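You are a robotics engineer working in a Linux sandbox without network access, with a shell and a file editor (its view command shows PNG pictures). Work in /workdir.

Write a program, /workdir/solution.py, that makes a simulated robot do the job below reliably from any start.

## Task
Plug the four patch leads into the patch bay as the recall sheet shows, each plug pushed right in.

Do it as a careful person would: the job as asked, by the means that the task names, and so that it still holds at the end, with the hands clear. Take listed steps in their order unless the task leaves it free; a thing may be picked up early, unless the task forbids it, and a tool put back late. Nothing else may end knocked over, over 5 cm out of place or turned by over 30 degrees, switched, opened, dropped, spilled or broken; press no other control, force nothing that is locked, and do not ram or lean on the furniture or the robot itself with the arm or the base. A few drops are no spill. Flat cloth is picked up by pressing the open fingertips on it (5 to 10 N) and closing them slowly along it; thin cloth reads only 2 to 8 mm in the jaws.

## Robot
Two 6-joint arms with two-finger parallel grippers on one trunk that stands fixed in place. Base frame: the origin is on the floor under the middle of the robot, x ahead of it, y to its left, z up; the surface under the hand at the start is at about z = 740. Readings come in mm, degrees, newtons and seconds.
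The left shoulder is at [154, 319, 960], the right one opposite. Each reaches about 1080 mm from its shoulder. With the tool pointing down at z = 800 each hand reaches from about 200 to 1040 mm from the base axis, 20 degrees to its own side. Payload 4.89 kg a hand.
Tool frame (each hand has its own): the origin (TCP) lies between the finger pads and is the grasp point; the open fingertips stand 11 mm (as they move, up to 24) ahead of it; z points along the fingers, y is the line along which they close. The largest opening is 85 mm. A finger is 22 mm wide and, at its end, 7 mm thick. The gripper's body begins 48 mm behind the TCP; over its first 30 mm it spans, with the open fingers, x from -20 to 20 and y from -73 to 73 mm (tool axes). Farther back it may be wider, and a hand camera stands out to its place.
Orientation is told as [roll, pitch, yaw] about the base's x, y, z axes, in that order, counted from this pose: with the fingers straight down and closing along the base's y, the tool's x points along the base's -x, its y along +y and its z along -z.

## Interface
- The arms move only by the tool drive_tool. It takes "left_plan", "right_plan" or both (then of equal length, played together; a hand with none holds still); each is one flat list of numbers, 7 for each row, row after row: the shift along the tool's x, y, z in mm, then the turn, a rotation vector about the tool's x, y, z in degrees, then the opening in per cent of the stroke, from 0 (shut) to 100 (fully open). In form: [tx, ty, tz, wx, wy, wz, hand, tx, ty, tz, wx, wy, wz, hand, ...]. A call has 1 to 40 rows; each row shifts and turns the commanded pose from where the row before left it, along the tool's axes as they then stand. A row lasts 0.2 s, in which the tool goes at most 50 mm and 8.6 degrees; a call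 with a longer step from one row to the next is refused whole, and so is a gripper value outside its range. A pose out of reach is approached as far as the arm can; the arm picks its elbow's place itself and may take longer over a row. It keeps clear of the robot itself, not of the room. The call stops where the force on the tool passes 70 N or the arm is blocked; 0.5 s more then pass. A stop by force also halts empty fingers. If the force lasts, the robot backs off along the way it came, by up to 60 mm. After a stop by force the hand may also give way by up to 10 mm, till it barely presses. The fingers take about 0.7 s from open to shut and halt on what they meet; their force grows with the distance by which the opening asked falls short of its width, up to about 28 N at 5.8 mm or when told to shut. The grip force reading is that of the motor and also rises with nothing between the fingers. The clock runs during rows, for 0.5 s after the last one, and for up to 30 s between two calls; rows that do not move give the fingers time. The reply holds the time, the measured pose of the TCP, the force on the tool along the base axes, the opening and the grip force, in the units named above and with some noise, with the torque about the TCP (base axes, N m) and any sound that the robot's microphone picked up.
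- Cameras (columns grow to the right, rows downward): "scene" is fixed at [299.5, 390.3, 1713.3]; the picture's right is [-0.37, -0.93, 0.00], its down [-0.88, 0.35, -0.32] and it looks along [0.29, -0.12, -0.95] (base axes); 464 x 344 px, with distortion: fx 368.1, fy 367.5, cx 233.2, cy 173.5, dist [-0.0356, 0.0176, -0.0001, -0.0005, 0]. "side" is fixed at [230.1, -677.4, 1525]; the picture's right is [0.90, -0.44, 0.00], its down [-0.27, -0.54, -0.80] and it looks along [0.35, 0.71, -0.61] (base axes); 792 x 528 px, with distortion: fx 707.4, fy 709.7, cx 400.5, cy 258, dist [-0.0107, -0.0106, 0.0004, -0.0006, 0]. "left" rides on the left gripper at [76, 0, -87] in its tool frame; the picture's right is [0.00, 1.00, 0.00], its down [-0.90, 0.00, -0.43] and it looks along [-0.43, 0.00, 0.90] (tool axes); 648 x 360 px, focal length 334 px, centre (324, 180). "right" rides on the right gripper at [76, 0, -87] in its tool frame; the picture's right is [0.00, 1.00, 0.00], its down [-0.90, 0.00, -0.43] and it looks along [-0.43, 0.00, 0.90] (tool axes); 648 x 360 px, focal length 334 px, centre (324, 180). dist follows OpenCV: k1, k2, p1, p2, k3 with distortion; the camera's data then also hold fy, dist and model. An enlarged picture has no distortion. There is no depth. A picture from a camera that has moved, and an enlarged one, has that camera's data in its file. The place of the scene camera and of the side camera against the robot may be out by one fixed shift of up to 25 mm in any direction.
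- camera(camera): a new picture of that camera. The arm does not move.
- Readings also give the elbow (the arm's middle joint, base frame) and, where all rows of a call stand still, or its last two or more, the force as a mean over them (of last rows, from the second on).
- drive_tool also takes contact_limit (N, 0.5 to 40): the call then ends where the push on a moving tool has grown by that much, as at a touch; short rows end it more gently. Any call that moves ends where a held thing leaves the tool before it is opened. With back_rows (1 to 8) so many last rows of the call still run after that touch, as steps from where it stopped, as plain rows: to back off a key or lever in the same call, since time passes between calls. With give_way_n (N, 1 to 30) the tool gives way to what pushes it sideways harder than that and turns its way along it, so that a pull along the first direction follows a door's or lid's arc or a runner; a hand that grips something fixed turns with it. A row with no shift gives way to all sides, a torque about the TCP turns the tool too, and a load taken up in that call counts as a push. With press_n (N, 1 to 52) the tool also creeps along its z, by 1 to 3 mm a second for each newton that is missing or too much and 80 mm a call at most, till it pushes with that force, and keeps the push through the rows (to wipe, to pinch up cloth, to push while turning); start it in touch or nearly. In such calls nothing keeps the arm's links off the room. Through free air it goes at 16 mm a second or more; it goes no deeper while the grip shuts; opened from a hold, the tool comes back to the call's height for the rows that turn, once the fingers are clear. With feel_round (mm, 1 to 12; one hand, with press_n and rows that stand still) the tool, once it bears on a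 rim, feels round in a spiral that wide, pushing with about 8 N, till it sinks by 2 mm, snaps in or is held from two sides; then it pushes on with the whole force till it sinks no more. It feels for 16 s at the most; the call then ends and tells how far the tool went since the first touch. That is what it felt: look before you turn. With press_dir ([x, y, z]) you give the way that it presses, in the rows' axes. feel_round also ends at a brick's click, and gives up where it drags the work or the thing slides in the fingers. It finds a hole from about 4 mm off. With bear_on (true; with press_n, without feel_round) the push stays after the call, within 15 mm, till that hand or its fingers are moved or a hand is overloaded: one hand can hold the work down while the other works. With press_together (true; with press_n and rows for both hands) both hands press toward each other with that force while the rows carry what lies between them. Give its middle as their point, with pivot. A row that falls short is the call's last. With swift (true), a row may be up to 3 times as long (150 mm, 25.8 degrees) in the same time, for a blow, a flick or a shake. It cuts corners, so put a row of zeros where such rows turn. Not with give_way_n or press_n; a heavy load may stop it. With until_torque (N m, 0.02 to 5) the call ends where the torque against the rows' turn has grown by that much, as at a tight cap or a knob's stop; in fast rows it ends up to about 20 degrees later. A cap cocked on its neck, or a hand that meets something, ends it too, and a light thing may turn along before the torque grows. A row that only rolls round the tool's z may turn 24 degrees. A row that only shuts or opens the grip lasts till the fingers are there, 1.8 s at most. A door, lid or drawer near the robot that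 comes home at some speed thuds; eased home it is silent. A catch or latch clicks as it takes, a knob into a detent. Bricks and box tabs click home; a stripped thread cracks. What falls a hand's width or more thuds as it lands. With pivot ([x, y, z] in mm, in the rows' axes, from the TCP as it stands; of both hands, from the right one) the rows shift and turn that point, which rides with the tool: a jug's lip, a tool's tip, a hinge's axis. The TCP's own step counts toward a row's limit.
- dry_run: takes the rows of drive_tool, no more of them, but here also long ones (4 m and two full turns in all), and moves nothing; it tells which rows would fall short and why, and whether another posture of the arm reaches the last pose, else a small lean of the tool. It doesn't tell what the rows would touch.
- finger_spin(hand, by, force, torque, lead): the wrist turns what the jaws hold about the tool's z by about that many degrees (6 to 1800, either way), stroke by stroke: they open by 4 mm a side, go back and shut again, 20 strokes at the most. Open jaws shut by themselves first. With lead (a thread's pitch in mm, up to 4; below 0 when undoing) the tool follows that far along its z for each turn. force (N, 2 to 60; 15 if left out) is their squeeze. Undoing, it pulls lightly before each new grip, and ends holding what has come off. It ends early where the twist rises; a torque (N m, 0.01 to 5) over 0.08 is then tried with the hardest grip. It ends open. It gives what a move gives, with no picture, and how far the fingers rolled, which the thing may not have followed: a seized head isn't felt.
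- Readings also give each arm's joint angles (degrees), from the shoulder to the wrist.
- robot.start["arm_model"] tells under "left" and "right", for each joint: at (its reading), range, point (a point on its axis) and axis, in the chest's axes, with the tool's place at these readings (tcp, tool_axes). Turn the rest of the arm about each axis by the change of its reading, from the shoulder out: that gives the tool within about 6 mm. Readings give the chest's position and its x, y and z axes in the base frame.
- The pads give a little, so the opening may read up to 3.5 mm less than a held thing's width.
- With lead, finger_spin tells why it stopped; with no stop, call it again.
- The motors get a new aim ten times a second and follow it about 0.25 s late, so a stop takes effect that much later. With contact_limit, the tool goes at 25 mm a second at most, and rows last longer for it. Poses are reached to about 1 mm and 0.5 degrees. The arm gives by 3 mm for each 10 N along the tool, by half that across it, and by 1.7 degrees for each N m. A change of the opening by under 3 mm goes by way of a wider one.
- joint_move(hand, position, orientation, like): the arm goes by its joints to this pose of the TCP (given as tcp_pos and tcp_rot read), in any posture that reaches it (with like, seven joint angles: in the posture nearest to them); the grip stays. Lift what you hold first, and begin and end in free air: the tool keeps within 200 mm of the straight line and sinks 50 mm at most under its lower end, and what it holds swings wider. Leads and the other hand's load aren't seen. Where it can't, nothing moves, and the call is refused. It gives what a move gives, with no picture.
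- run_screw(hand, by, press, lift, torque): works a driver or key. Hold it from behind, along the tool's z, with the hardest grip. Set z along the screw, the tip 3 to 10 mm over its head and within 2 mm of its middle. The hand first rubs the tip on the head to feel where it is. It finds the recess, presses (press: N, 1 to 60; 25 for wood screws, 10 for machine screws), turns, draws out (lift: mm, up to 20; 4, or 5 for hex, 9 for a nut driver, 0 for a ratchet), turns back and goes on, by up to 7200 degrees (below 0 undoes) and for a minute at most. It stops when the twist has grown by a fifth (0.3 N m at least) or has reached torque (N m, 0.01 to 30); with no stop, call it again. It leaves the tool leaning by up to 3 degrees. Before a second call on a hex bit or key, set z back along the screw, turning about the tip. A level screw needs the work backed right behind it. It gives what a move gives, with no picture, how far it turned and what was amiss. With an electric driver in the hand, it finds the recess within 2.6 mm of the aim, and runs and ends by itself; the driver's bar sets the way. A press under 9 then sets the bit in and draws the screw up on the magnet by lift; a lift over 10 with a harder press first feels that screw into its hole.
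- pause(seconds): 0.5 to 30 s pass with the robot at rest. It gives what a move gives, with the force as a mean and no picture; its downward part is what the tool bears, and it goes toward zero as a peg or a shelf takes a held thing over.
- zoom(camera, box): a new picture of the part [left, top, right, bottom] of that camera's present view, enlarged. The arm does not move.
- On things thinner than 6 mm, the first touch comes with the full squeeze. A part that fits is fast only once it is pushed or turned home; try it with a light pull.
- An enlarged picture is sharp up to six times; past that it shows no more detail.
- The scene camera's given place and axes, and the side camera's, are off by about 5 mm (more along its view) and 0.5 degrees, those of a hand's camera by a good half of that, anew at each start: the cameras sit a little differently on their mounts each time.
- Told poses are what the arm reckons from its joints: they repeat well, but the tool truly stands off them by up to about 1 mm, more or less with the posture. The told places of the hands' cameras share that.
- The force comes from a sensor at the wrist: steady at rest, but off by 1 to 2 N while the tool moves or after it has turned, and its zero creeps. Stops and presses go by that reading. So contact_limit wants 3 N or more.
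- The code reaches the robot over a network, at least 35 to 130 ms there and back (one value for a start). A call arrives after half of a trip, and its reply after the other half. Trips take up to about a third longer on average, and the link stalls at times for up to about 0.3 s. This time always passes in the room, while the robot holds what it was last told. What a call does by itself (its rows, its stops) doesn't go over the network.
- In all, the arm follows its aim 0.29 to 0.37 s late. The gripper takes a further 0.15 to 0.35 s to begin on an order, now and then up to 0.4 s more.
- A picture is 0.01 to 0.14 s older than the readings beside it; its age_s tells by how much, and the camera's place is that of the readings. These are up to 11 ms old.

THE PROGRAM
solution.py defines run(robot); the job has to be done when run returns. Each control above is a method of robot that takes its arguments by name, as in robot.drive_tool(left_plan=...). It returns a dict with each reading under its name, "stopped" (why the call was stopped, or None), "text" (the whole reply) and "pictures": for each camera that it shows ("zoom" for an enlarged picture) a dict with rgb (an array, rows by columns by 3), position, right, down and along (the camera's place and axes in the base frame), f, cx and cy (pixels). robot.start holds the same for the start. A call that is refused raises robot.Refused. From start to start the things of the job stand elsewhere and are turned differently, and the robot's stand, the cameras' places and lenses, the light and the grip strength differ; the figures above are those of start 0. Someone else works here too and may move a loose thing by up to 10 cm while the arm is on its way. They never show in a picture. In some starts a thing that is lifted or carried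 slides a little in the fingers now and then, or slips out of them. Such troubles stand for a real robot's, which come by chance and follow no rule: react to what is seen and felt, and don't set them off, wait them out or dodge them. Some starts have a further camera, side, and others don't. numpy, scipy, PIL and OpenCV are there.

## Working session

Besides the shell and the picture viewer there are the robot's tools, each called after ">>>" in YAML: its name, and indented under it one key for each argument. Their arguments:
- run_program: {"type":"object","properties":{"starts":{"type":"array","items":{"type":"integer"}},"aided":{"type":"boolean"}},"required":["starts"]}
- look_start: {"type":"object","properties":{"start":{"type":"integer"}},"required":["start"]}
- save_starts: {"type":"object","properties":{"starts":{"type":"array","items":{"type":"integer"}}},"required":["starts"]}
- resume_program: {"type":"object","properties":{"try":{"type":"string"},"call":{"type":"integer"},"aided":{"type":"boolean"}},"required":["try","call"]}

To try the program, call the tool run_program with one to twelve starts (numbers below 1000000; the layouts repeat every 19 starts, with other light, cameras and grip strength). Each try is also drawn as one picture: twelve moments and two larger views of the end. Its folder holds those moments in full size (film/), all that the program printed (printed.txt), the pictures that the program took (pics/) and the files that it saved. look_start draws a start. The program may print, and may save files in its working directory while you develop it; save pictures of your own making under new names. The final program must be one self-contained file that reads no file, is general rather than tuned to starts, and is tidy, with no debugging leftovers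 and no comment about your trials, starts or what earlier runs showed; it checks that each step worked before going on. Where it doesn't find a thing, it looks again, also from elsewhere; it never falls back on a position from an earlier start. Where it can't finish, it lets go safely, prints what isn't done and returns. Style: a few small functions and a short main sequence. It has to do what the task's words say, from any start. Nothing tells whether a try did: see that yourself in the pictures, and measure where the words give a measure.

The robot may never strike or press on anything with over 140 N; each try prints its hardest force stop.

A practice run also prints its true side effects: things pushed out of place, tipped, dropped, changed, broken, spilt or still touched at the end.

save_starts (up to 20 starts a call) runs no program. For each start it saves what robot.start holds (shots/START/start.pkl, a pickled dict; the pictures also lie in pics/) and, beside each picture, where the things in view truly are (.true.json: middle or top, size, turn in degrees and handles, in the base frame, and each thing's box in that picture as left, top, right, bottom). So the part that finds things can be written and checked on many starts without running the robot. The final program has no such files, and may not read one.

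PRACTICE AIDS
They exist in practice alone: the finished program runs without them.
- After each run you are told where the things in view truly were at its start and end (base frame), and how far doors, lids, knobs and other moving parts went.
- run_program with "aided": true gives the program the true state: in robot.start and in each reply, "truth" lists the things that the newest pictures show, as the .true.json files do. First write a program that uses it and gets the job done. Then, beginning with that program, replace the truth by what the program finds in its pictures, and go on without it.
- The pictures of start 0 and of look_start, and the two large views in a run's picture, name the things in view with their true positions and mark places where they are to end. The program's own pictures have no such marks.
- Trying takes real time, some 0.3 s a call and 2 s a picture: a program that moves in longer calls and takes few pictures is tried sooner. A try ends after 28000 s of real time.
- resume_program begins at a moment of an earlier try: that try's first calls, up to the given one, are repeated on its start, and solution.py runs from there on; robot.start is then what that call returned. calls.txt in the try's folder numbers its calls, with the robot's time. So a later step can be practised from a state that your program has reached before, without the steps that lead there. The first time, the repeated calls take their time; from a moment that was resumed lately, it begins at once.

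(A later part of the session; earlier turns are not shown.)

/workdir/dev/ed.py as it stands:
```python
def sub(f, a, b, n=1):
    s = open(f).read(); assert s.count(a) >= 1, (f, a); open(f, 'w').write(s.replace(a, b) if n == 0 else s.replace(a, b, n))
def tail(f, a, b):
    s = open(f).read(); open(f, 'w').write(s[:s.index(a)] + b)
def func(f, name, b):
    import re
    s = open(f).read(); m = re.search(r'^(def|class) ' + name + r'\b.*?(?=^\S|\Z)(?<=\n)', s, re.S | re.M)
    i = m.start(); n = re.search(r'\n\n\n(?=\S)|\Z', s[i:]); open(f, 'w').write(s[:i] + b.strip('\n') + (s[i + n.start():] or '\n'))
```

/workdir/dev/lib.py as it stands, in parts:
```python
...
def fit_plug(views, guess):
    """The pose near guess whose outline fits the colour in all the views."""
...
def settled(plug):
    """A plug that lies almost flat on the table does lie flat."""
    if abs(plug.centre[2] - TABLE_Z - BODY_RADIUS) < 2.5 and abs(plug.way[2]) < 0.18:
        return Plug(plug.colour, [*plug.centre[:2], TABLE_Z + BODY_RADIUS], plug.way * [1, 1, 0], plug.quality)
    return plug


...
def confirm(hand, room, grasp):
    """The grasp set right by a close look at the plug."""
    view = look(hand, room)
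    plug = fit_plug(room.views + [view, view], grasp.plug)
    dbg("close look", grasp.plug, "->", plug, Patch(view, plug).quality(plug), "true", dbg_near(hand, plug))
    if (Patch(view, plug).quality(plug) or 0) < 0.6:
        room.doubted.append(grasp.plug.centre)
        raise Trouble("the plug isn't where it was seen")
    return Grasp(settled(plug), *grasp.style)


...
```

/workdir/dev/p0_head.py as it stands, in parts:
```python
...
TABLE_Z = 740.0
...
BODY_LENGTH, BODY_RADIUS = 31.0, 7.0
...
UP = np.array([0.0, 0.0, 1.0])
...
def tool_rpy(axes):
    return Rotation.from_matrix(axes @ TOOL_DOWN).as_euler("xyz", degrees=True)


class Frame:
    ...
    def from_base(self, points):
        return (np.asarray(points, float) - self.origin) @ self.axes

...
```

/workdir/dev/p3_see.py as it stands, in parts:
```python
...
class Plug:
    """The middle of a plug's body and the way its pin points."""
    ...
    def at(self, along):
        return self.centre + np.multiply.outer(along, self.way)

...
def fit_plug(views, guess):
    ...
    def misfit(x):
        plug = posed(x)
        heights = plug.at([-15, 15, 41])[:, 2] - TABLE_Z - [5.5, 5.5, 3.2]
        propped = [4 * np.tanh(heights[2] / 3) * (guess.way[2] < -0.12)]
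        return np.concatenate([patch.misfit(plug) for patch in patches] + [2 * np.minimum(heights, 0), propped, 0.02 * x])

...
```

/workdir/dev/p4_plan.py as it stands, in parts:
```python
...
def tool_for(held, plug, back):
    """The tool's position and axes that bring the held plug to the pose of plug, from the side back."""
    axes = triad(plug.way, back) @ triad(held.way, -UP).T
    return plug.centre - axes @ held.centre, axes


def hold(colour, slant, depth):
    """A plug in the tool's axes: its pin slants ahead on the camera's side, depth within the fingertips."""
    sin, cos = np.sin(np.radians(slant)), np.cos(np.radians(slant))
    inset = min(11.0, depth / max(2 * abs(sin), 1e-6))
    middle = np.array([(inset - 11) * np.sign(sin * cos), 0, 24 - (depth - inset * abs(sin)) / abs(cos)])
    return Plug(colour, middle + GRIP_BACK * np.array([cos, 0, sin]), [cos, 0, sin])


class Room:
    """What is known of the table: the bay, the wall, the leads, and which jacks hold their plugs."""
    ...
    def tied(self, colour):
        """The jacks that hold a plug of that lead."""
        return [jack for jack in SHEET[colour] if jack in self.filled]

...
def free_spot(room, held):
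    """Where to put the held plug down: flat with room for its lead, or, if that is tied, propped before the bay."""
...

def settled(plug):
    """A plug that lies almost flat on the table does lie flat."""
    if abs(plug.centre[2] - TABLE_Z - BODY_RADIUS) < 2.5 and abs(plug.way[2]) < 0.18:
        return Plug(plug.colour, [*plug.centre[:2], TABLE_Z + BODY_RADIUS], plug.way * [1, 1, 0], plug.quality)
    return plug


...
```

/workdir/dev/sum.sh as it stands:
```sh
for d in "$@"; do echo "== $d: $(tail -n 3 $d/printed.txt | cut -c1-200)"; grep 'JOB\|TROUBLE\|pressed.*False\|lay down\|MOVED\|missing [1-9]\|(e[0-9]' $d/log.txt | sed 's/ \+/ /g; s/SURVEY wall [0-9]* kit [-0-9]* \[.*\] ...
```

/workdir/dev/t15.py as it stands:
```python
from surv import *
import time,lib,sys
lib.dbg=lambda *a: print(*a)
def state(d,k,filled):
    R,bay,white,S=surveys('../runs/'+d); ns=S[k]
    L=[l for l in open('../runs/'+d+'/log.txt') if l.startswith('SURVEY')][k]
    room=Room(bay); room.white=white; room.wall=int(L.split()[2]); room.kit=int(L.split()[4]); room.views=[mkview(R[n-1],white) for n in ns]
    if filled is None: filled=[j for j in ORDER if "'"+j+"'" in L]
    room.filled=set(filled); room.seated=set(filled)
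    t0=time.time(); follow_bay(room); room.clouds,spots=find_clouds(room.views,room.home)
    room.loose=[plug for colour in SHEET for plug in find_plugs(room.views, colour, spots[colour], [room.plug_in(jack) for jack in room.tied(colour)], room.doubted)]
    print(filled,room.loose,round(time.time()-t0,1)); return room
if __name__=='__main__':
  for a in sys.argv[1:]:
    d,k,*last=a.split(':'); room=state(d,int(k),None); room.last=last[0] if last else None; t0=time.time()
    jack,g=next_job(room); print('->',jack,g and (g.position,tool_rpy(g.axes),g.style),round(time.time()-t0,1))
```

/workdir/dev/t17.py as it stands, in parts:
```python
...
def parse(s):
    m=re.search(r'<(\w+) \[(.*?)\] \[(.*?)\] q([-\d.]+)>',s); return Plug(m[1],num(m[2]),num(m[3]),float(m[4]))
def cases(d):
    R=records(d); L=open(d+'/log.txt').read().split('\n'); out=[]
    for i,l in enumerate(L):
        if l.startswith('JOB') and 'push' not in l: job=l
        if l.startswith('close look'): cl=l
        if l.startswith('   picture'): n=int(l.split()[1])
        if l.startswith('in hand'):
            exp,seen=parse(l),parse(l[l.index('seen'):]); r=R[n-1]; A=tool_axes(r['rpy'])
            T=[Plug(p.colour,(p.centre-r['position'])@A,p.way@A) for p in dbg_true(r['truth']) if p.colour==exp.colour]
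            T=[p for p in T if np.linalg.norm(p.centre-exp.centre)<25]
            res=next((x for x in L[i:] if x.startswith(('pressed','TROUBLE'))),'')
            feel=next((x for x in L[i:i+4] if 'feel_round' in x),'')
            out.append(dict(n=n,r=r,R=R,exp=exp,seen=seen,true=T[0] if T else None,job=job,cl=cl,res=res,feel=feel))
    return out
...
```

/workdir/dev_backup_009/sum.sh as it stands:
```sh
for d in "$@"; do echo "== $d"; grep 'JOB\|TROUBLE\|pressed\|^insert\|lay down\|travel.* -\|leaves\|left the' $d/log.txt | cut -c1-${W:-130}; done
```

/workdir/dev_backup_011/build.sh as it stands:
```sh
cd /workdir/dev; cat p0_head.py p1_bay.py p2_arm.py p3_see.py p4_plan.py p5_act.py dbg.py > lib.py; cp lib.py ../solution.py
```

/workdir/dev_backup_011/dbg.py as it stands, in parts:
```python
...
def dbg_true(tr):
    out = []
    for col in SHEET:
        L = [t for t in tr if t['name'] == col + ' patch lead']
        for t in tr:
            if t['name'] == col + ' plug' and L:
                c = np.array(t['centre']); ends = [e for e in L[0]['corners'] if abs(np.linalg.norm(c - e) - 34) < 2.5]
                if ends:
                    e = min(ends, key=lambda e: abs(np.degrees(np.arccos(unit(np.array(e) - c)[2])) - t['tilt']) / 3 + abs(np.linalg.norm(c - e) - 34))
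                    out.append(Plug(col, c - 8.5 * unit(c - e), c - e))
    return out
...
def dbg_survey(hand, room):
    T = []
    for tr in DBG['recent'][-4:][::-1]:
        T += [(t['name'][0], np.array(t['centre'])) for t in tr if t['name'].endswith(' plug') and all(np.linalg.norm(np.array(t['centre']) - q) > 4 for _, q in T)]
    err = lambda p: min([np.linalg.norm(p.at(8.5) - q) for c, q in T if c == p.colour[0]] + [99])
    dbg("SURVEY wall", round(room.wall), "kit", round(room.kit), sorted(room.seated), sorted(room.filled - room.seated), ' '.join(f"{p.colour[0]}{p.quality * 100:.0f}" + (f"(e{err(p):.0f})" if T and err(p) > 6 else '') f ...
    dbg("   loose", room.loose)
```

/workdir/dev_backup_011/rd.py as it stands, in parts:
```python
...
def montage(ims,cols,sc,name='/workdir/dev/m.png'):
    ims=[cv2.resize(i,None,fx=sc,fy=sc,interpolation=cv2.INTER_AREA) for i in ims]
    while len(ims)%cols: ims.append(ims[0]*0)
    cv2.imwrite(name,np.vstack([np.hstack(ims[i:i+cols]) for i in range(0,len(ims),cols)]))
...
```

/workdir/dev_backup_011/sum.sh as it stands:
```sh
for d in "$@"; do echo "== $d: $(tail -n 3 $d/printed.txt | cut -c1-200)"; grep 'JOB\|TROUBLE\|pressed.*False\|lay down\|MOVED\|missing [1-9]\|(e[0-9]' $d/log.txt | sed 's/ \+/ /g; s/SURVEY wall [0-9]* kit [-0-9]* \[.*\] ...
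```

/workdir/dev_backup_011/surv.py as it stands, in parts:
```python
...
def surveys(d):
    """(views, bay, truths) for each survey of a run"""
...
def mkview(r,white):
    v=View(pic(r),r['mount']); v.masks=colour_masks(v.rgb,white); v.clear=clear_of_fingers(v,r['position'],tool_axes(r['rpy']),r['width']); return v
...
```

```bash
cd /workdir/dev && cat > t18.py <<'EOF'
from t17 import *
import lib
lib.dbg=lambda *a:None
deg=lambda p:np.degrees(np.arcsin(p.way[2]))
for d in sys.argv[1:]:
    R,bay,white,S=surveys(d); L=open(d+'/log.txt').read().split('\n'); k=-1
    for l in L:
        if l.startswith('SURVEY'): k+=1
        if l.startswith('   picture'): n=int(l.split()[1])
        if l.startswith('close look'):
            g=parse(l); t=parse(l[l.index('true'):])
            if g.way[2]<-0.95 or np.linalg.norm(t.centre-parse(l[l.index('->'):]).centre)<0.01: continue
            V=[mkview(R[m-1],white) for m in S[k]]; v=mkview(R[n-1],white)
            a=fit_plug(V,g); a=fit_plug(V,a); b=fit_plug(V+[v,v],settled(a)); c=fit_plug(V+[v,v],b)
            print(d[-10:],n,g.colour[0],f"true {deg(t):5.1f} z{t.centre[2]:.1f} | survey {deg(a):5.1f} z{a.centre[2]:.1f} | close {deg(b):5.1f} z{b.centre[2]:.1f} | again {deg(c):5.1f} z{c.centre[2]:.1f} along {(c.centre-t.centre)@t.way:.1f} q{c.quality:.2f}")
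EOF
python3 t18.py ../runs/010_start1 ../runs/012_*
```

```text
010_start1 9 b true   0.0 z747.0 | survey  -0.4 z745.5 | close  -0.2 z745.4 | again  -0.2 z745.4 along -2.1 q0.99
010_start1 17 b true -45.7 z773.1 | survey -47.5 z773.7 | close -47.4 z773.8 | again -47.4 z773.8 along -0.7 q0.97
010_start1 25 g true   0.0 z747.0 | survey   2.0 z746.2 | close   1.0 z746.1 | again   0.9 z746.1 along -1.4 q1.00
010_start1 33 y true   0.0 z747.0 | survey  -5.3 z747.0 | close  -1.5 z745.9 | again  -1.5 z745.9 along -2.8 q0.94
010_start1 45 r true   0.0 z747.0 | survey  -1.0 z745.7 | close  -0.7 z745.8 | again  -0.9 z745.8 along -1.3 q0.99
010_start1 53 y true  -8.6 z749.3 | survey -16.6 z754.8 | close  -7.6 z748.5 | again  -7.5 z748.5 along -4.9 q0.73
010_start1 58 r true -36.4 z768.1 | survey -37.1 z767.9 | close -36.8 z767.7 | again -36.8 z767.7 along -0.3 q1.00
010_start1 66 g true -40.6 z769.5 | survey -40.2 z770.0 | close -41.2 z770.5 | again -41.3 z770.5 along -1.0 q1.00
012_start0 9 b true   0.0 z747.0 | survey  -1.2 z747.4 | close  -2.5 z748.2 | again  -2.1 z748.2 along -1.9 q0.99
012_start0 18 b true -34.0 z766.8 | survey -37.3 z768.4 | close -37.1 z768.1 | again -37.1 z768.1 along -2.1 q0.99
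012_start0 26 g true   0.0 z747.0 | survey   0.8 z747.5 | close   0.9 z747.8 | again   0.7 z747.8 along -1.8 q1.00
012_start0 35 y true   0.0 z747.0 | survey  -7.4 z748.5 | close  -5.2 z746.8 | again  -5.2 z746.7 along -6.2 q0.90
012_start0 40 y true   0.0 z747.0 | survey  -2.8 z747.5 | close  -3.7 z747.9 | again  -3.1 z748.1 along -3.6 q0.97
012_start0 49 y true -11.6 z751.7 | survey -15.5 z754.1 | close -14.5 z753.3 | again -14.4 z753.2 along -3.9 q0.93
012_start0 54 y true  -8.6 z750.2 | survey -11.8 z751.5 | close -12.9 z752.2 | again -12.8 z752.2 along -4.3 q0.92
012_start0 63 y true -12.1 z751.8 | survey -14.9 z753.8 | close -14.6 z753.5 | again -14.6 z753.5 along -2.6 q0.94
012_start0 77 r true   0.0 z747.0 | survey  -0.7 z746.0 | close   1.2 z745.8 | again   1.2 z745.8 along -4.0 q0.93
012_start0 86 r true -36.1 z768.0 | survey -38.7 z768.8 | close -39.4 z769.2 | again -39.4 z769.2 along -2.0 q0.99
012_start0 94 r true -58.4 z778.3 | survey -60.8 z779.6 | close -61.0 z779.4 | again -61.1 z779.4 along -1.2 q0.99
012_start0 108 g true -36.2 z767.0 | survey -37.7 z768.5 | close -38.5 z768.9 | again -38.6 z768.9 along -2.2 q1.00
012_start0 126 r true -31.9 z764.5 | survey -33.1 z765.6 | close -32.2 z765.0 | again -32.3 z765.0 along -2.5 q0.97
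012_start0 142 y true  -8.1 z749.2 | survey  -9.1 z749.7 | close  -9.6 z750.3 | again  -9.5 z750.2 along -3.2 q0.98
012_start0 149 y true -12.1 z750.8 | survey -10.7 z750.9 | close -11.3 z751.6 | again -11.4 z751.6 along -2.3 q0.99
12_start13 9 b true   0.0 z747.0 | survey  -0.9 z745.9 | close  -0.8 z746.0 | again  -0.8 z746.0 along -2.6 q0.98
12_start13 18 b true -20.5 z759.0 | survey -23.2 z759.4 | close -22.2 z758.6 | again -22.1 z758.6 along -2.6 q0.96
12_start13 26 g true   0.0 z747.0 | survey  -0.5 z746.5 | close  -0.8 z746.3 | again  -0.7 z746.2 along -2.2 q1.00
12_start13 35 y true   0.0 z747.0 | survey  -3.5 z748.6 | close  -1.8 z747.6 | again  -1.8 z747.6 along -3.9 q0.95
12_start13 40 y true   0.0 z747.0 | survey  -3.9 z746.5 | close  -3.7 z746.9 | again  -4.2 z746.8 along -4.1 q0.97
12_start13 67 y true  -8.1 z749.2 | survey  -8.8 z749.4 | close -10.0 z750.1 | again  -9.9 z750.1 along -4.5 q0.97
12_start13 76 y true  -8.0 z749.2 | survey  -9.6 z750.1 | close  -9.7 z750.1 | again  -9.7 z750.1 along -4.9 q0.98
12_start13 84 r true   0.0 z747.0 | survey   3.9 z747.0 | close   1.0 z747.0 | again   1.0 z747.0 along -4.0 q0.95
12_start13 89 r true   0.0 z747.0 | survey  -1.2 z746.2 | close  -0.1 z746.8 | again  -0.0 z746.9 along -3.4 q0.99
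12_start13 98 r true -34.1 z766.8 | survey -35.6 z767.2 | close -35.2 z766.8 | again -35.2 z766.8 along -1.2 q1.00
12_start13 106 g true -36.3 z768.0 | survey -39.0 z769.2 | close -37.8 z768.4 | again -37.8 z768.4 along -1.7 q1.00
```

```bash
cd /workdir/dev && python3 - <<'EOF'
from ed import *
sub('p3_see.py', 'plug.at([-15, 15, 41])', 'plug.at([-15, 15, 43])')
func('p4_plan.py', 'settled', '''
def settled(room, plug):
    """A plug that lies almost flat on the table does lie flat; on a tied lead it may well be raised a little."""
    if abs(plug.at([-15, 15])[:, 2] - TABLE_Z - BODY_RADIUS).max() < (2.5 if room.tied(plug.colour) else 4.5):
        return Plug(plug.colour, [*plug.centre[:2], TABLE_Z + BODY_RADIUS], plug.way * [1, 1, 0], plug.quality)
    return plug
''')
sub('p4_plan.py', 'settled(plug)', 'settled(room, plug)')
sub('p5_act.py', 'settled(plug)', 'settled(room, plug)')
sub('t18.py', 'settled(a)', 'settled(Room(bay),a)')
sub('dbg.py', 'c - 8.5 * unit', 'c - 9.5 * unit'); sub('dbg.py', 'p.at(8.5)', 'p.at(9.5)')
EOF
sh build.sh; cat > t19.py <<'EOF'
from t15 import *
for d,k,col,sl in (('012_start13',3,'yellow',210),('012_start13',9,'red',-30),('012_start0',3,'yellow',-30),('012_start0',3,'yellow',45),('012_start0',6,'yellow',45),('012_start0',9,'red',45)):
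    room=state(d,k,None); t0=time.time(); s=free_spot(room,hold(col,sl,6.3)); p,a=tool_for(hold(col,sl,6.3),s,UP); print('   ->',room.bay.from_base(s.centre),s,tool_rpy(a),time.time()-t0)
EOF
python3 t19.py | grep -e '->'
```

```text
   -> [-173.8   46.9  -42.6] <yellow [671.  136.6 747. ] [  -0. -100.    0.] q1.00> [  0.  30. -90.] 0.1027688980102539
   -> [-197.9   53.4  -42.6] <red [646.  136.6 747. ] [  -0. -100.    0.] q1.00> [  0. -30.  90.] 0.07745647430419922
   -> [-182.4    6.8  -43.9] <yellow [537.3 167.4 747. ] [  -0. -100.    0.] q1.00> [  0. -30.  90.] 0.07394099235534668
   -> [-182.4    6.8  -43.9] <yellow [537.3 167.4 747. ] [  -0. -100.    0.] q1.00> [-0. 45. 90.] 0.12454771995544434
   -> [-115.   -0.  -22.] <yellow [604.6 174.3 768.9] [-78. -16. -60.] q1.00> [ 0.   8.1 11.6] 0.00928950309753418
   -> [-176.3   36.2  -43.9] <red [537.3 197.4 747. ] [  -0. -100.    0.] q1.00> [-0. 45. 90.] 0.08906435966491699
```

>>> run_program:
  starts: [0,6]
  aided: true

```text
start 0: the program ran to its end; ended at 1054 s after 387 calls; force stops 0; side effects: none; picture: runs/013_start0/film.png
truly, at the start (base frame, mm): red patch lead middle [734.0, 390.0, 744.0]; red plug middle [623.0, 363.0, 748.0], turned -152.0 degrees; red plug middle [619.0, 410.0, 747.0], turned 114.0 degrees; yellow patch lead middle [792.0, 533.0, 744.0]; yellow plug middle [694.0, 473.0, 747.0], turned -98.0 degrees; yellow plug middle [677.0, 518.0, 747.0], turned 124.0 degrees; blue patch lead middle [584.0, 335.0, 744.0]; blue plug middle [596.0, 221.0, 747.0], turned -119.0 degrees; blue plug middle [548.0, 226.0, 747.0], turned 156.0 degrees; green patch lead middle [537.0, 201.0, 744.0]; green plug middle [528.0, 85.0, 747.0], turned -67.0 degrees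; green plug middle [482.0, 99.0, 747.0], turned -105.0 degrees; slider cap middle [540.0, -50.0, 747.0], turned -90.0 degrees; thumb nut middle [475.0, -50.0, 747.0], turned 90.0 degrees; oscillator module middle [670.0, -50.0, 763.0], turned -90.0 degrees; thumb nut middle [540.0, -105.0, 747.0], turned 90.0 degrees
truly, at the end (base frame, mm): red patch lead middle [753.0, 246.0, 886.0]; red plug middle [689.0, 230.0, 796.0], turned -2.0 degrees; red plug middle [724.0, 275.0, 796.0], turned 10.0 degrees; yellow patch lead middle [749.0, 183.0, 874.0]; yellow plug middle [732.0, 239.0, 796.0], turned -40.0 degrees; yellow plug middle [711.0, 121.0, 796.0], turned -4.0 degrees; blue patch lead middle [674.0, 176.0, 846.0]; blue plug middle [646.0, 142.0, 747.0], turned -16.0 degrees; blue plug middle [739.0, 203.0, 799.0], turned 8.0 degrees; green patch lead middle [744.0, 206.0, 833.0]; green plug middle [754.0, 130.0, 796.0], turned 12.0 degrees; green plug middle [681.0, 266.0, 796.0], turned -8.0 degrees; power board middle [535.0, -315.0, 747.0], turned -88.0 degrees; patch bay middle [718.0, 198.0, 766.0], turned -78.0 degrees; thumb nut middle [475.0, -160.0, 747.0], turned 90.0 degrees
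Not done: no plug is home in KEYS, CH 1

start 6: the program ran to its end; ended at 1072 s after 356 calls; force stops 0; side effects: none; picture: runs/013_start6/film.png
truly, at the start (base frame, mm): red patch lead middle [704.0, 468.0, 745.0]; red plug middle [608.0, 401.0, 747.0], turned 114.0 degrees; red plug middle [594.0, 444.0, 747.0], turned 118.0 degrees; yellow patch lead middle [688.0, 524.0, 745.0]; yellow plug middle [579.0, 507.0, 747.0], turned -73.0 degrees; yellow plug middle [572.0, 544.0, 747.0], turned -92.0 degrees; blue patch lead middle [637.0, 286.0, 744.0]; blue plug middle [644.0, 172.0, 747.0], turned -153.0 degrees; blue plug middle [597.0, 179.0, 747.0], turned -42.0 degrees; green patch lead middle [565.0, 262.0, 744.0]; green plug middle [550.0, 148.0, 747.0], turned -67.0 degrees; green plug middle [505.0, 164.0, 747.0], turned -75.0 degrees; thumb nut middle [525.0, 0.0, 747.0], turned 90.0 degrees; slider cap middle [590.0, 0.0, 747.0], turned -90.0 degrees; knob middle [525.0, -55.0, 748.0], turned -90.0 degrees; thumb nut middle [590.0, -55.0, 747.0], turned 90.0 degrees
truly, at the end (base frame, mm): red patch lead middle [564.0, 334.0, 744.0]; red plug middle [489.0, 233.0, 747.0], turned -47.0 degrees; red plug middle [450.0, 316.0, 747.0], turned -60.0 degrees; yellow patch lead middle [486.0, 258.0, 705.0]; yellow plug middle [463.0, 259.0, 548.0], turned -90.0 degrees; yellow plug middle [541.0, 211.0, 747.0], turned 142.0 degrees; blue patch lead middle [775.0, 239.0, 902.0]; blue plug middle [737.0, 259.0, 796.0], turned 18.0 degrees; blue plug middle [779.0, 247.0, 796.0], turned 5.0 degrees; green patch lead middle [780.0, 222.0, 841.0]; green plug middle [758.0, 176.0, 796.0], turned -6.0 degrees; green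 plug middle [663.0, 227.0, 763.0], turned -63.0 degrees; power board middle [585.0, -265.0, 747.0], turned -88.0 degrees
Not done: no plug is home in BASS, CH 3, MIC, COMP, ECHO
```

```bash
cd /workdir; W=130 sh dev/sum.sh runs/013_* | grep -v seen
```

```text
== runs/013_start0: Not done: no plug is home in KEYS, CH 1
JOB KEYS <blue [549.3 236.9 747. ] [-10. -99. -0.] q0.99> (45, 0, 0, 6.3) True False 0.9
JOB CH 1 <blue [654. 123.9 769. ] [-80. 1. -60.] q0.98> (45, 0, -8, 8.5) True False 1.3
JOB AMP <green [531. 95.7 747. ] [-29. -96. 0.] q1.00> (45, 0, 0, 6.3) True False 0.8
JOB BASS <yellow [706.9 477.3 747. ] [-95. -30. -0.] q0.90> (-30, 0, 0, 6.3) False False 6.8
lay down at <yellow [512.4 197.3 747. ] [ -0. -100. 0.] q1.00>
JOB BASS <yellow [501.9 186.2 747. ] [-48. -88. 0.] q1.00> (55, 0, 0, 6.3) True False 1.7
JOB CH 3 <yellow [732.3 343. 758.8] [-68. 64. -36.] q0.84> (45, -15, 25, 8.5) True False 2.6
pressed [-1.8 0.5 5.2] False
JOB push home CH 3 [-97.9 -20.2 -0. ] 0.0
JOB MIC <red [631. 409.9 747. ] [-100. -9. 0.] q0.95> (45, 0, 0, 6.3) True False 1.2
JOB KEYS <blue [739.1 201.8 802.2] [ 15. -3. -99.] q0.88> (55, -15, -100, 6.3) True False 4.8
TROUBLE something lies in the way to the plug
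JOB COMP <red [637. 217.3 771.8] [-73. 14. -67.] q0.99> (45, 0, -8, 8.5) True False 1.1
JOB ECHO <green [643.8 173.4 769.4] [-66. -44. -61.] q0.98> (45, 0, 25, 8.5) True False 0.5
JOB CH 1 <blue [695.8 192.9 805.5] [ -0. -0. -100.] q1.00> (45, 0, -25, 8.5) True False 0.3
TROUBLE no entry
lay down at <blue [537.4 197.3 747. ] [ -0. -100. 0.] q1.00>
JOB KEYS <blue [591.8 162.2 747. ] [-73. -68. -0.] q0.91> (35, -30, 0, 6.3) True False 2.9
JOB KEYS <blue [738.7 202.1 803.5] [ 10. -0. -100.] q0.87> (55, -15, -100, 6.3) True False 7.3
TROUBLE the hand was stopped on its way
JOB KEYS <blue [738.3 202.4 804.8] [ 15. -5. -99.] q0.85> (55, -15, -100, 8.5) True False 6.2
TROUBLE the plug didn't come up with the fingers
== runs/013_start6: Not done: no plug is home in BASS, CH 3, MIC, COMP, ECHO
JOB KEYS <blue [597.8 188.1 747. ] [-14. -99. -0.] q0.96> (35, 0, 0, 6.3) True False 1.2
JOB CH 1 <blue [661. 198.5 769.3] [-75. 25. -61.] q0.99> (45, 0, 0, 8.5) True False 0.5
JOB AMP <green [553. 157. 747.] [-33. -95. 0.] q1.00> (45, 0, 0, 6.3) True False 0.9
JOB MIC <red [618.8 404.1 747. ] [-92. -40. -0.] q0.96> (-30, 15, 0, 6.3) False False 6.6
lay down at <red [552.8 221.5 747. ] [-87. -50. 0.] q1.00>
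JOB BASS <yellow [594.1 495. 747. ] [-38. 92. 0.] q0.97> (45, 0, 0, 6.3) False False 6.3
lay down at <yellow [552.8 281.5 747. ] [-100. 0. 0.] q1.00>
JOB BASS <yellow [529.8 269. 747. ] [-78. -63. -0.] q0.98> (210, 0, 0, 6.3) False False 6.6
lay down at <yellow [552.8 191.5 747. ] [-87. -50. 0.] q1.00>
JOB BASS <yellow [549.1 193.9 747. ] [-72. -70. 0.] q0.97> (45, 0, 0, 6.3) False False 6.2
lay down at <yellow [577.8 221.5 747. ] [-87. -50. 0.] q1.00>
JOB BASS <yellow [542.9 222. 747. ] [-69. -73. 0.] q0.99> (210, 0, 0, 6.3) False False 7.1
lay down at <yellow [577.8 221.5 747. ] [-87. -50. 0.] q1.00>
JOB BASS <yellow [546.3 218.2 747. ] [-71. -71. 0.] q0.98> (-30, 0, 0, 6.3) False False 6.8
lay down at <yellow [577.8 221.5 747. ] [-87. -50. 0.] q1.00>
JOB BASS <yellow [546.4 218.2 747. ] [-71. -71. 0.] q0.98> (45, -30, 0, 6.3) False False 7.0
lay down at <yellow [577.8 221.5 747. ] [-87. -50. 0.] q1.00>
JOB BASS <yellow [541.1 223.6 747. ] [-74. -68. 0.] q0.99> (155, 0, 0, 6.3) False False 6.7
lay down at <yellow [552.8 221.5 747. ] [-87. -50. 0.] q1.00>
JOB BASS <yellow [548.6 220.9 747. ] [-64. -77. 0.] q0.99> (20, -15, 0, 6.3) False False 7.3
lay down at <yellow [552.8 221.5 747. ] [-87. -50. 0.] q1.00>
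JOB BASS <yellow [546.6 220. 747. ] [-66. -75. 0.] q0.97> (-30, -30, 0, 6.3) False False 7.3
lay down at <yellow [552.8 221.5 747. ] [-87. -50. 0.] q1.00>
JOB BASS <yellow [539.7 220.2 747. ] [-72. -69. 0.] q0.99> (210, 30, 0, 6.3) False False 7.4
lay down at <yellow [552.8 221.5 747. ] [-87. -50. 0.] q1.00>
```

```bash
cd /workdir && cat > dev/sv.py <<'EOF'
# montage of one survey view per round: sv.py DIR cols scale view k...
from surv import *
import sys
R,bay,white,S=surveys(sys.argv[1]); ims=[]
for k in (sys.argv[5:] or range(len(S))):
    n=S[int(k)][int(sys.argv[4])]; im=cv2.imread(R[n-1]['file'])[:300,90:560].copy(); cv2.putText(im,f"s{k} p{n}",(5,20),0,0.6,(0,255,255),2); ims.append(im)
montage(ims,int(sys.argv[2]),float(sys.argv[3]))
EOF
cd dev; python3 sv.py ../runs/013_start0 3 1 0 1 2 4 5 6 7 8 9 10; cp m.png m1.png; python3 sv.py ../runs/013_start6 3 1 0 0 3 4 5 6 7
```

```text
(no output)
```

View /workdir/dev/m1.png

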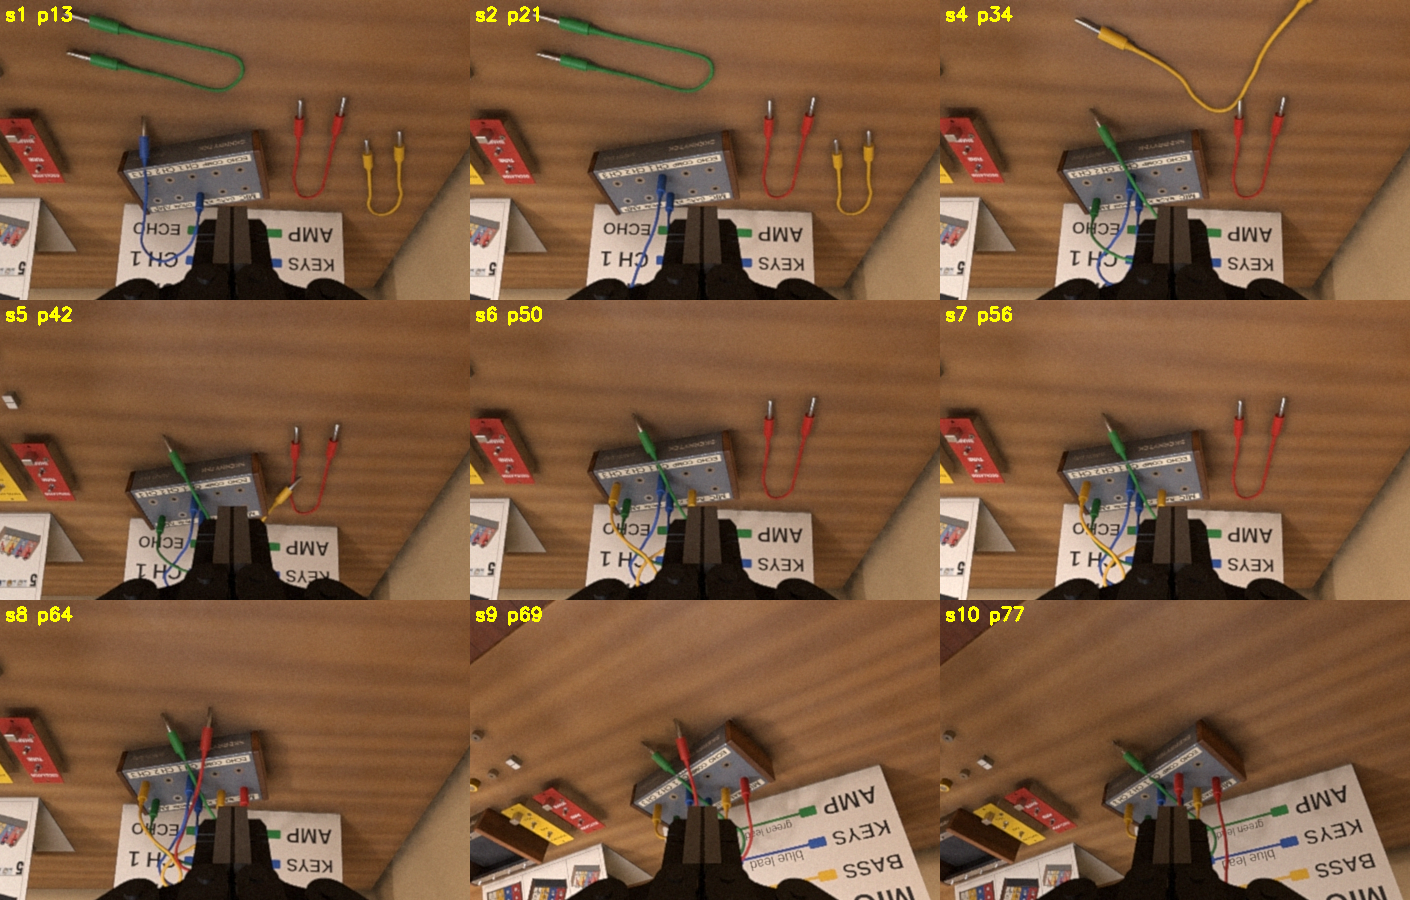

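View /workdir/dev/m.png

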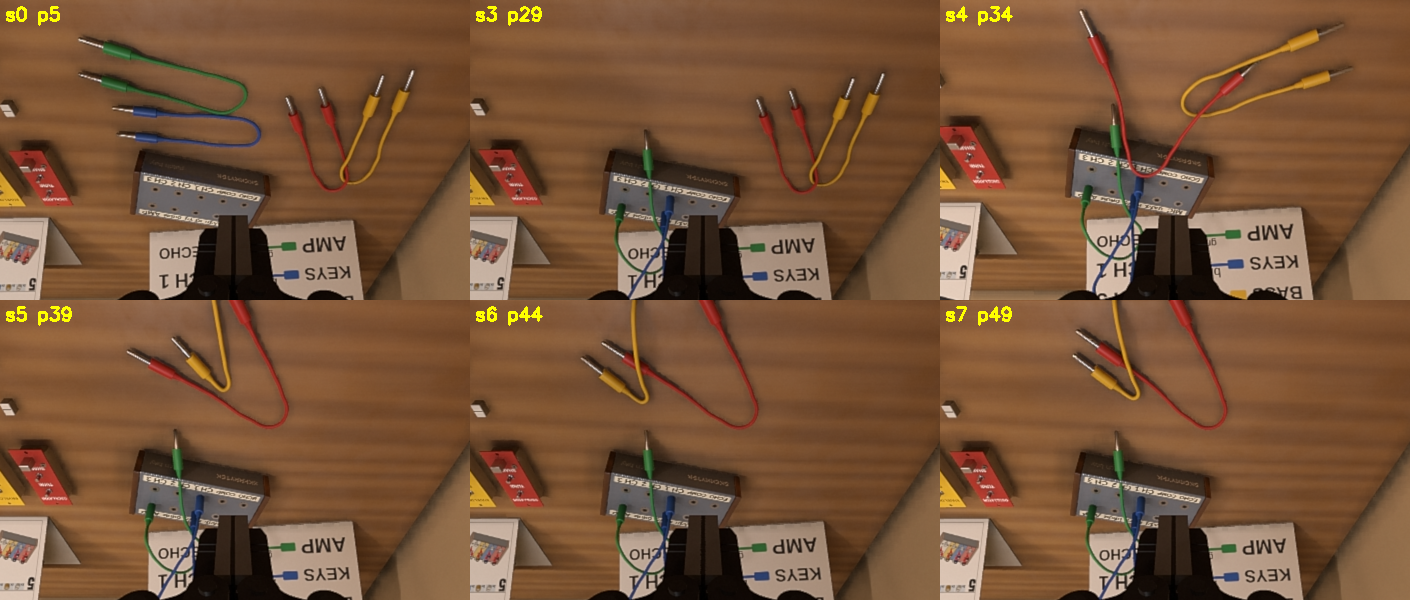

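```bash
cd /workdir && grep '^bay\|SURVEY' runs/013_start0/log.txt | sed -n 15,20p | cut -c1-200; grep 'calib\|SURVEY\|option\|JOB\|loose' runs/013_start6/log.txt | sed 's/ \+/ /g' | cut -c1-330 | sed -n '1p;17,40p'; ls dev/*.py shots | tr '\n' ' '
```

```text
bay 0.62 [0.1 0.6 0. ] 0.0 {'MIC': 4, 'DRUM': 4, 'ECHO': 4, 'COMP': 4, 'CH 2': 4, 'BASS': 1}
SURVEY wall 627 kit 17 ['AMP', 'BASS', 'CH 1', 'CH 3', 'KEYS'] [] r96 r95 g99 missing 0
bay 0.53 [0.  0.7 0. ] 0.2 {'DRUM': 2, 'ECHO': 4, 'COMP': 4, 'CH 2': 4, 'KEYS': 2, 'CH 3': 1}
SURVEY wall 627 kit 17 ['AMP', 'BASS', 'CH 1', 'CH 3', 'MIC'] [] r100 b88 g99 missing 0
bay 0.43 [0.7 0.3 0. ] 0.1 {'ECHO': 4, 'COMP': 4, 'CH 2': 4, 'KEYS': 1, 'DRUM': 1}
SURVEY wall 627 kit 17 ['AMP', 'BASS', 'CH 1', 'CH 3', 'MIC'] [] r99 g97 missing 1
calib [757.8 251.5 790.2 -16.5 -0.2 -0.5 -5.3 0.1 0.1 0.1] [10, 10, 8, 10] 0.10258821211893121 0.3421293135869179
 loose [<red [604.7 448.1 748. ] [-89. -45. 3.] q0.97>, <red [618.8 404.1 747.9] [-92. -40. -4.] q0.96>, <yellow [583.3 541.1 749.2] [-99. 9. -14.] q0.94>, <yellow [590.2 502.7 751.1] [-97. 14. -18.] q0.94>, <green [669.5 226.5 770. ] [-78. -5. -62.] q1.00>]
 option <red [604.7 448.1 747. ] [-89. -45. 0.] q0.97> MIC (-30, 30, 0, 6.3) False False 8.02
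 option <red [618.8 404.1 747. ] [-92. -40. -0.] q0.96> MIC (-30, 15, 0, 6.3) False False 7.25
 option <green [669.5 226.5 770. ] [-78. -5. -62.] q1.00> ECHO (45, 0, 8, 8.5) True False 0.83
JOB MIC <red [618.8 404.1 747. ] [-92. -40. -0.] q0.96> (-30, 15, 0, 6.3) False False 6.6
SURVEY wall 537 kit 71 ['AMP', 'CH 1', 'KEYS'] [] r100 r99 y97 y96 g100 missing 0
 loose [<red [598.1 386.3 749.1] [-69. 71. -14.] q1.00>, <red [550.6 220.1 749.3] [-94. -31. -14.] q0.99>, <yellow [594.1 495. 747.4] [-38. 92. 6.] q0.97>, <yellow [542. 463.6 747.9] [-43. 90. 8.] q0.96>, <green [669.2 226.2 770.5] [-77. -5. -63.] q1.00>]
 option <yellow [594.1 495. 747. ] [-38. 92. 0.] q0.97> BASS (45, 0, 0, 6.3) False False 6.72
 option <yellow [542. 463.6 747. ] [-43. 90. 0.] q0.96> BASS (45, -30, 0, 6.3) False False 7.81
 option <red [598.1 386.3 747. ] [-70. 72. -0.] q1.00> MIC (45, 0, 0, 6.3) True False 2.43
 option <red [550.6 220.1 747. ] [-95. -31. -0.] q0.99> MIC (45, 0, 0, 6.3) False False 6.27
JOB BASS <yellow [594.1 495. 747. ] [-38. 92. 0.] q0.97> (45, 0, 0, 6.3) False False 6.3
SURVEY wall 537 kit 71 ['AMP', 'CH 1', 'KEYS'] [] r99 r98 y98 g99 missing 1
 loose [<red [532.8 222.1 746.8] [-52. -85. 1.] q0.99>, <red [461.3 320.5 747.2] [-87. -48. -1.] q0.98>, <yellow [529.8 269. 747.8] [-78. -63. -2.] q0.98>, <green [669.5 226.5 770.1] [-78. -5. -62.] q0.99>]
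 option <yellow [529.8 269. 747. ] [-78. -63. -0.] q0.98> BASS (210, 0, 0, 6.3) False False 6.93
JOB BASS <yellow [529.8 269. 747. ] [-78. -63. -0.] q0.98> (210, 0, 0, 6.3) False False 6.6
SURVEY wall 537 kit 71 ['AMP', 'CH 1', 'KEYS'] [] r99 y97 g99 missing 2
 loose [<red [461.1 320.3 746.7] [-88. -48. -3.] q0.99>, <yellow [549.1 193.9 747.6] [-72. -70. 3.] q0.97>, <green [669.7 226.5 770. ] [-78. -5. -62.] q0.99>]
 option <yellow [549.1 193.9 747. ] [-72. -70. 0.] q0.97> BASS (45, 0, 0, 6.3) False False 6.64
JOB BASS <yellow [549.1 193.9 747. ] [-72. -70. 0.] q0.97> (45, 0, 0, 6.3) False False 6.2
SURVEY wall 537 kit 71 ['AMP', 'CH 1', 'KEYS'] [] r100 r99 y99 g100 missing 1
 loose [<red [510.6 233.8 746.9] [-63. -78. -0.] q1.00>, <red [460.2 320. 746.5] [-88. -48. -3.] q0.99>, <yellow [542.9 222. 747.7] [-69. -73. 2.] q0.99>, <green [669.6 226.4 769.6] [-79. -5. -61.] q1.00>]
 option <yellow [542.9 222. 747. ] [-69. -73. 0.] q0.99> BASS (210, 0, 0, 6.3) False False 7.19
JOB BASS <yellow [542.9 222. 747. ] [-69. -73. 0.] q0.99> (210, 0, 0, 6.3) False False 7.1
dev/base.py dev/data5.py dev/dbg.py dev/det.py dev/ed.py dev/exp1.py dev/geo1.py dev/geo2.py dev/lib.py dev/mont.py dev/p0_head.py dev/p1_bay.py dev/p2_arm.py dev/p3_see.py dev/p4_plan.py dev/p5_act.py dev/rd.py dev/surv.py dev/sv.py dev/t1.py dev/t10.py dev/t11.py dev/t12.py dev/t13.py dev/t14.py dev/t15.py dev/t16.py dev/t17.py dev/t18.py dev/t19.py dev/t2.py dev/t3.py dev/t4.py dev/t5.py dev/t6.py dev/t7.py dev/t8.py dev/t9.py dev/util.py  shots: 0 1 10 11 12 13 14 15 16 17 18 2 3 4 5 6 7 8 9 
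```

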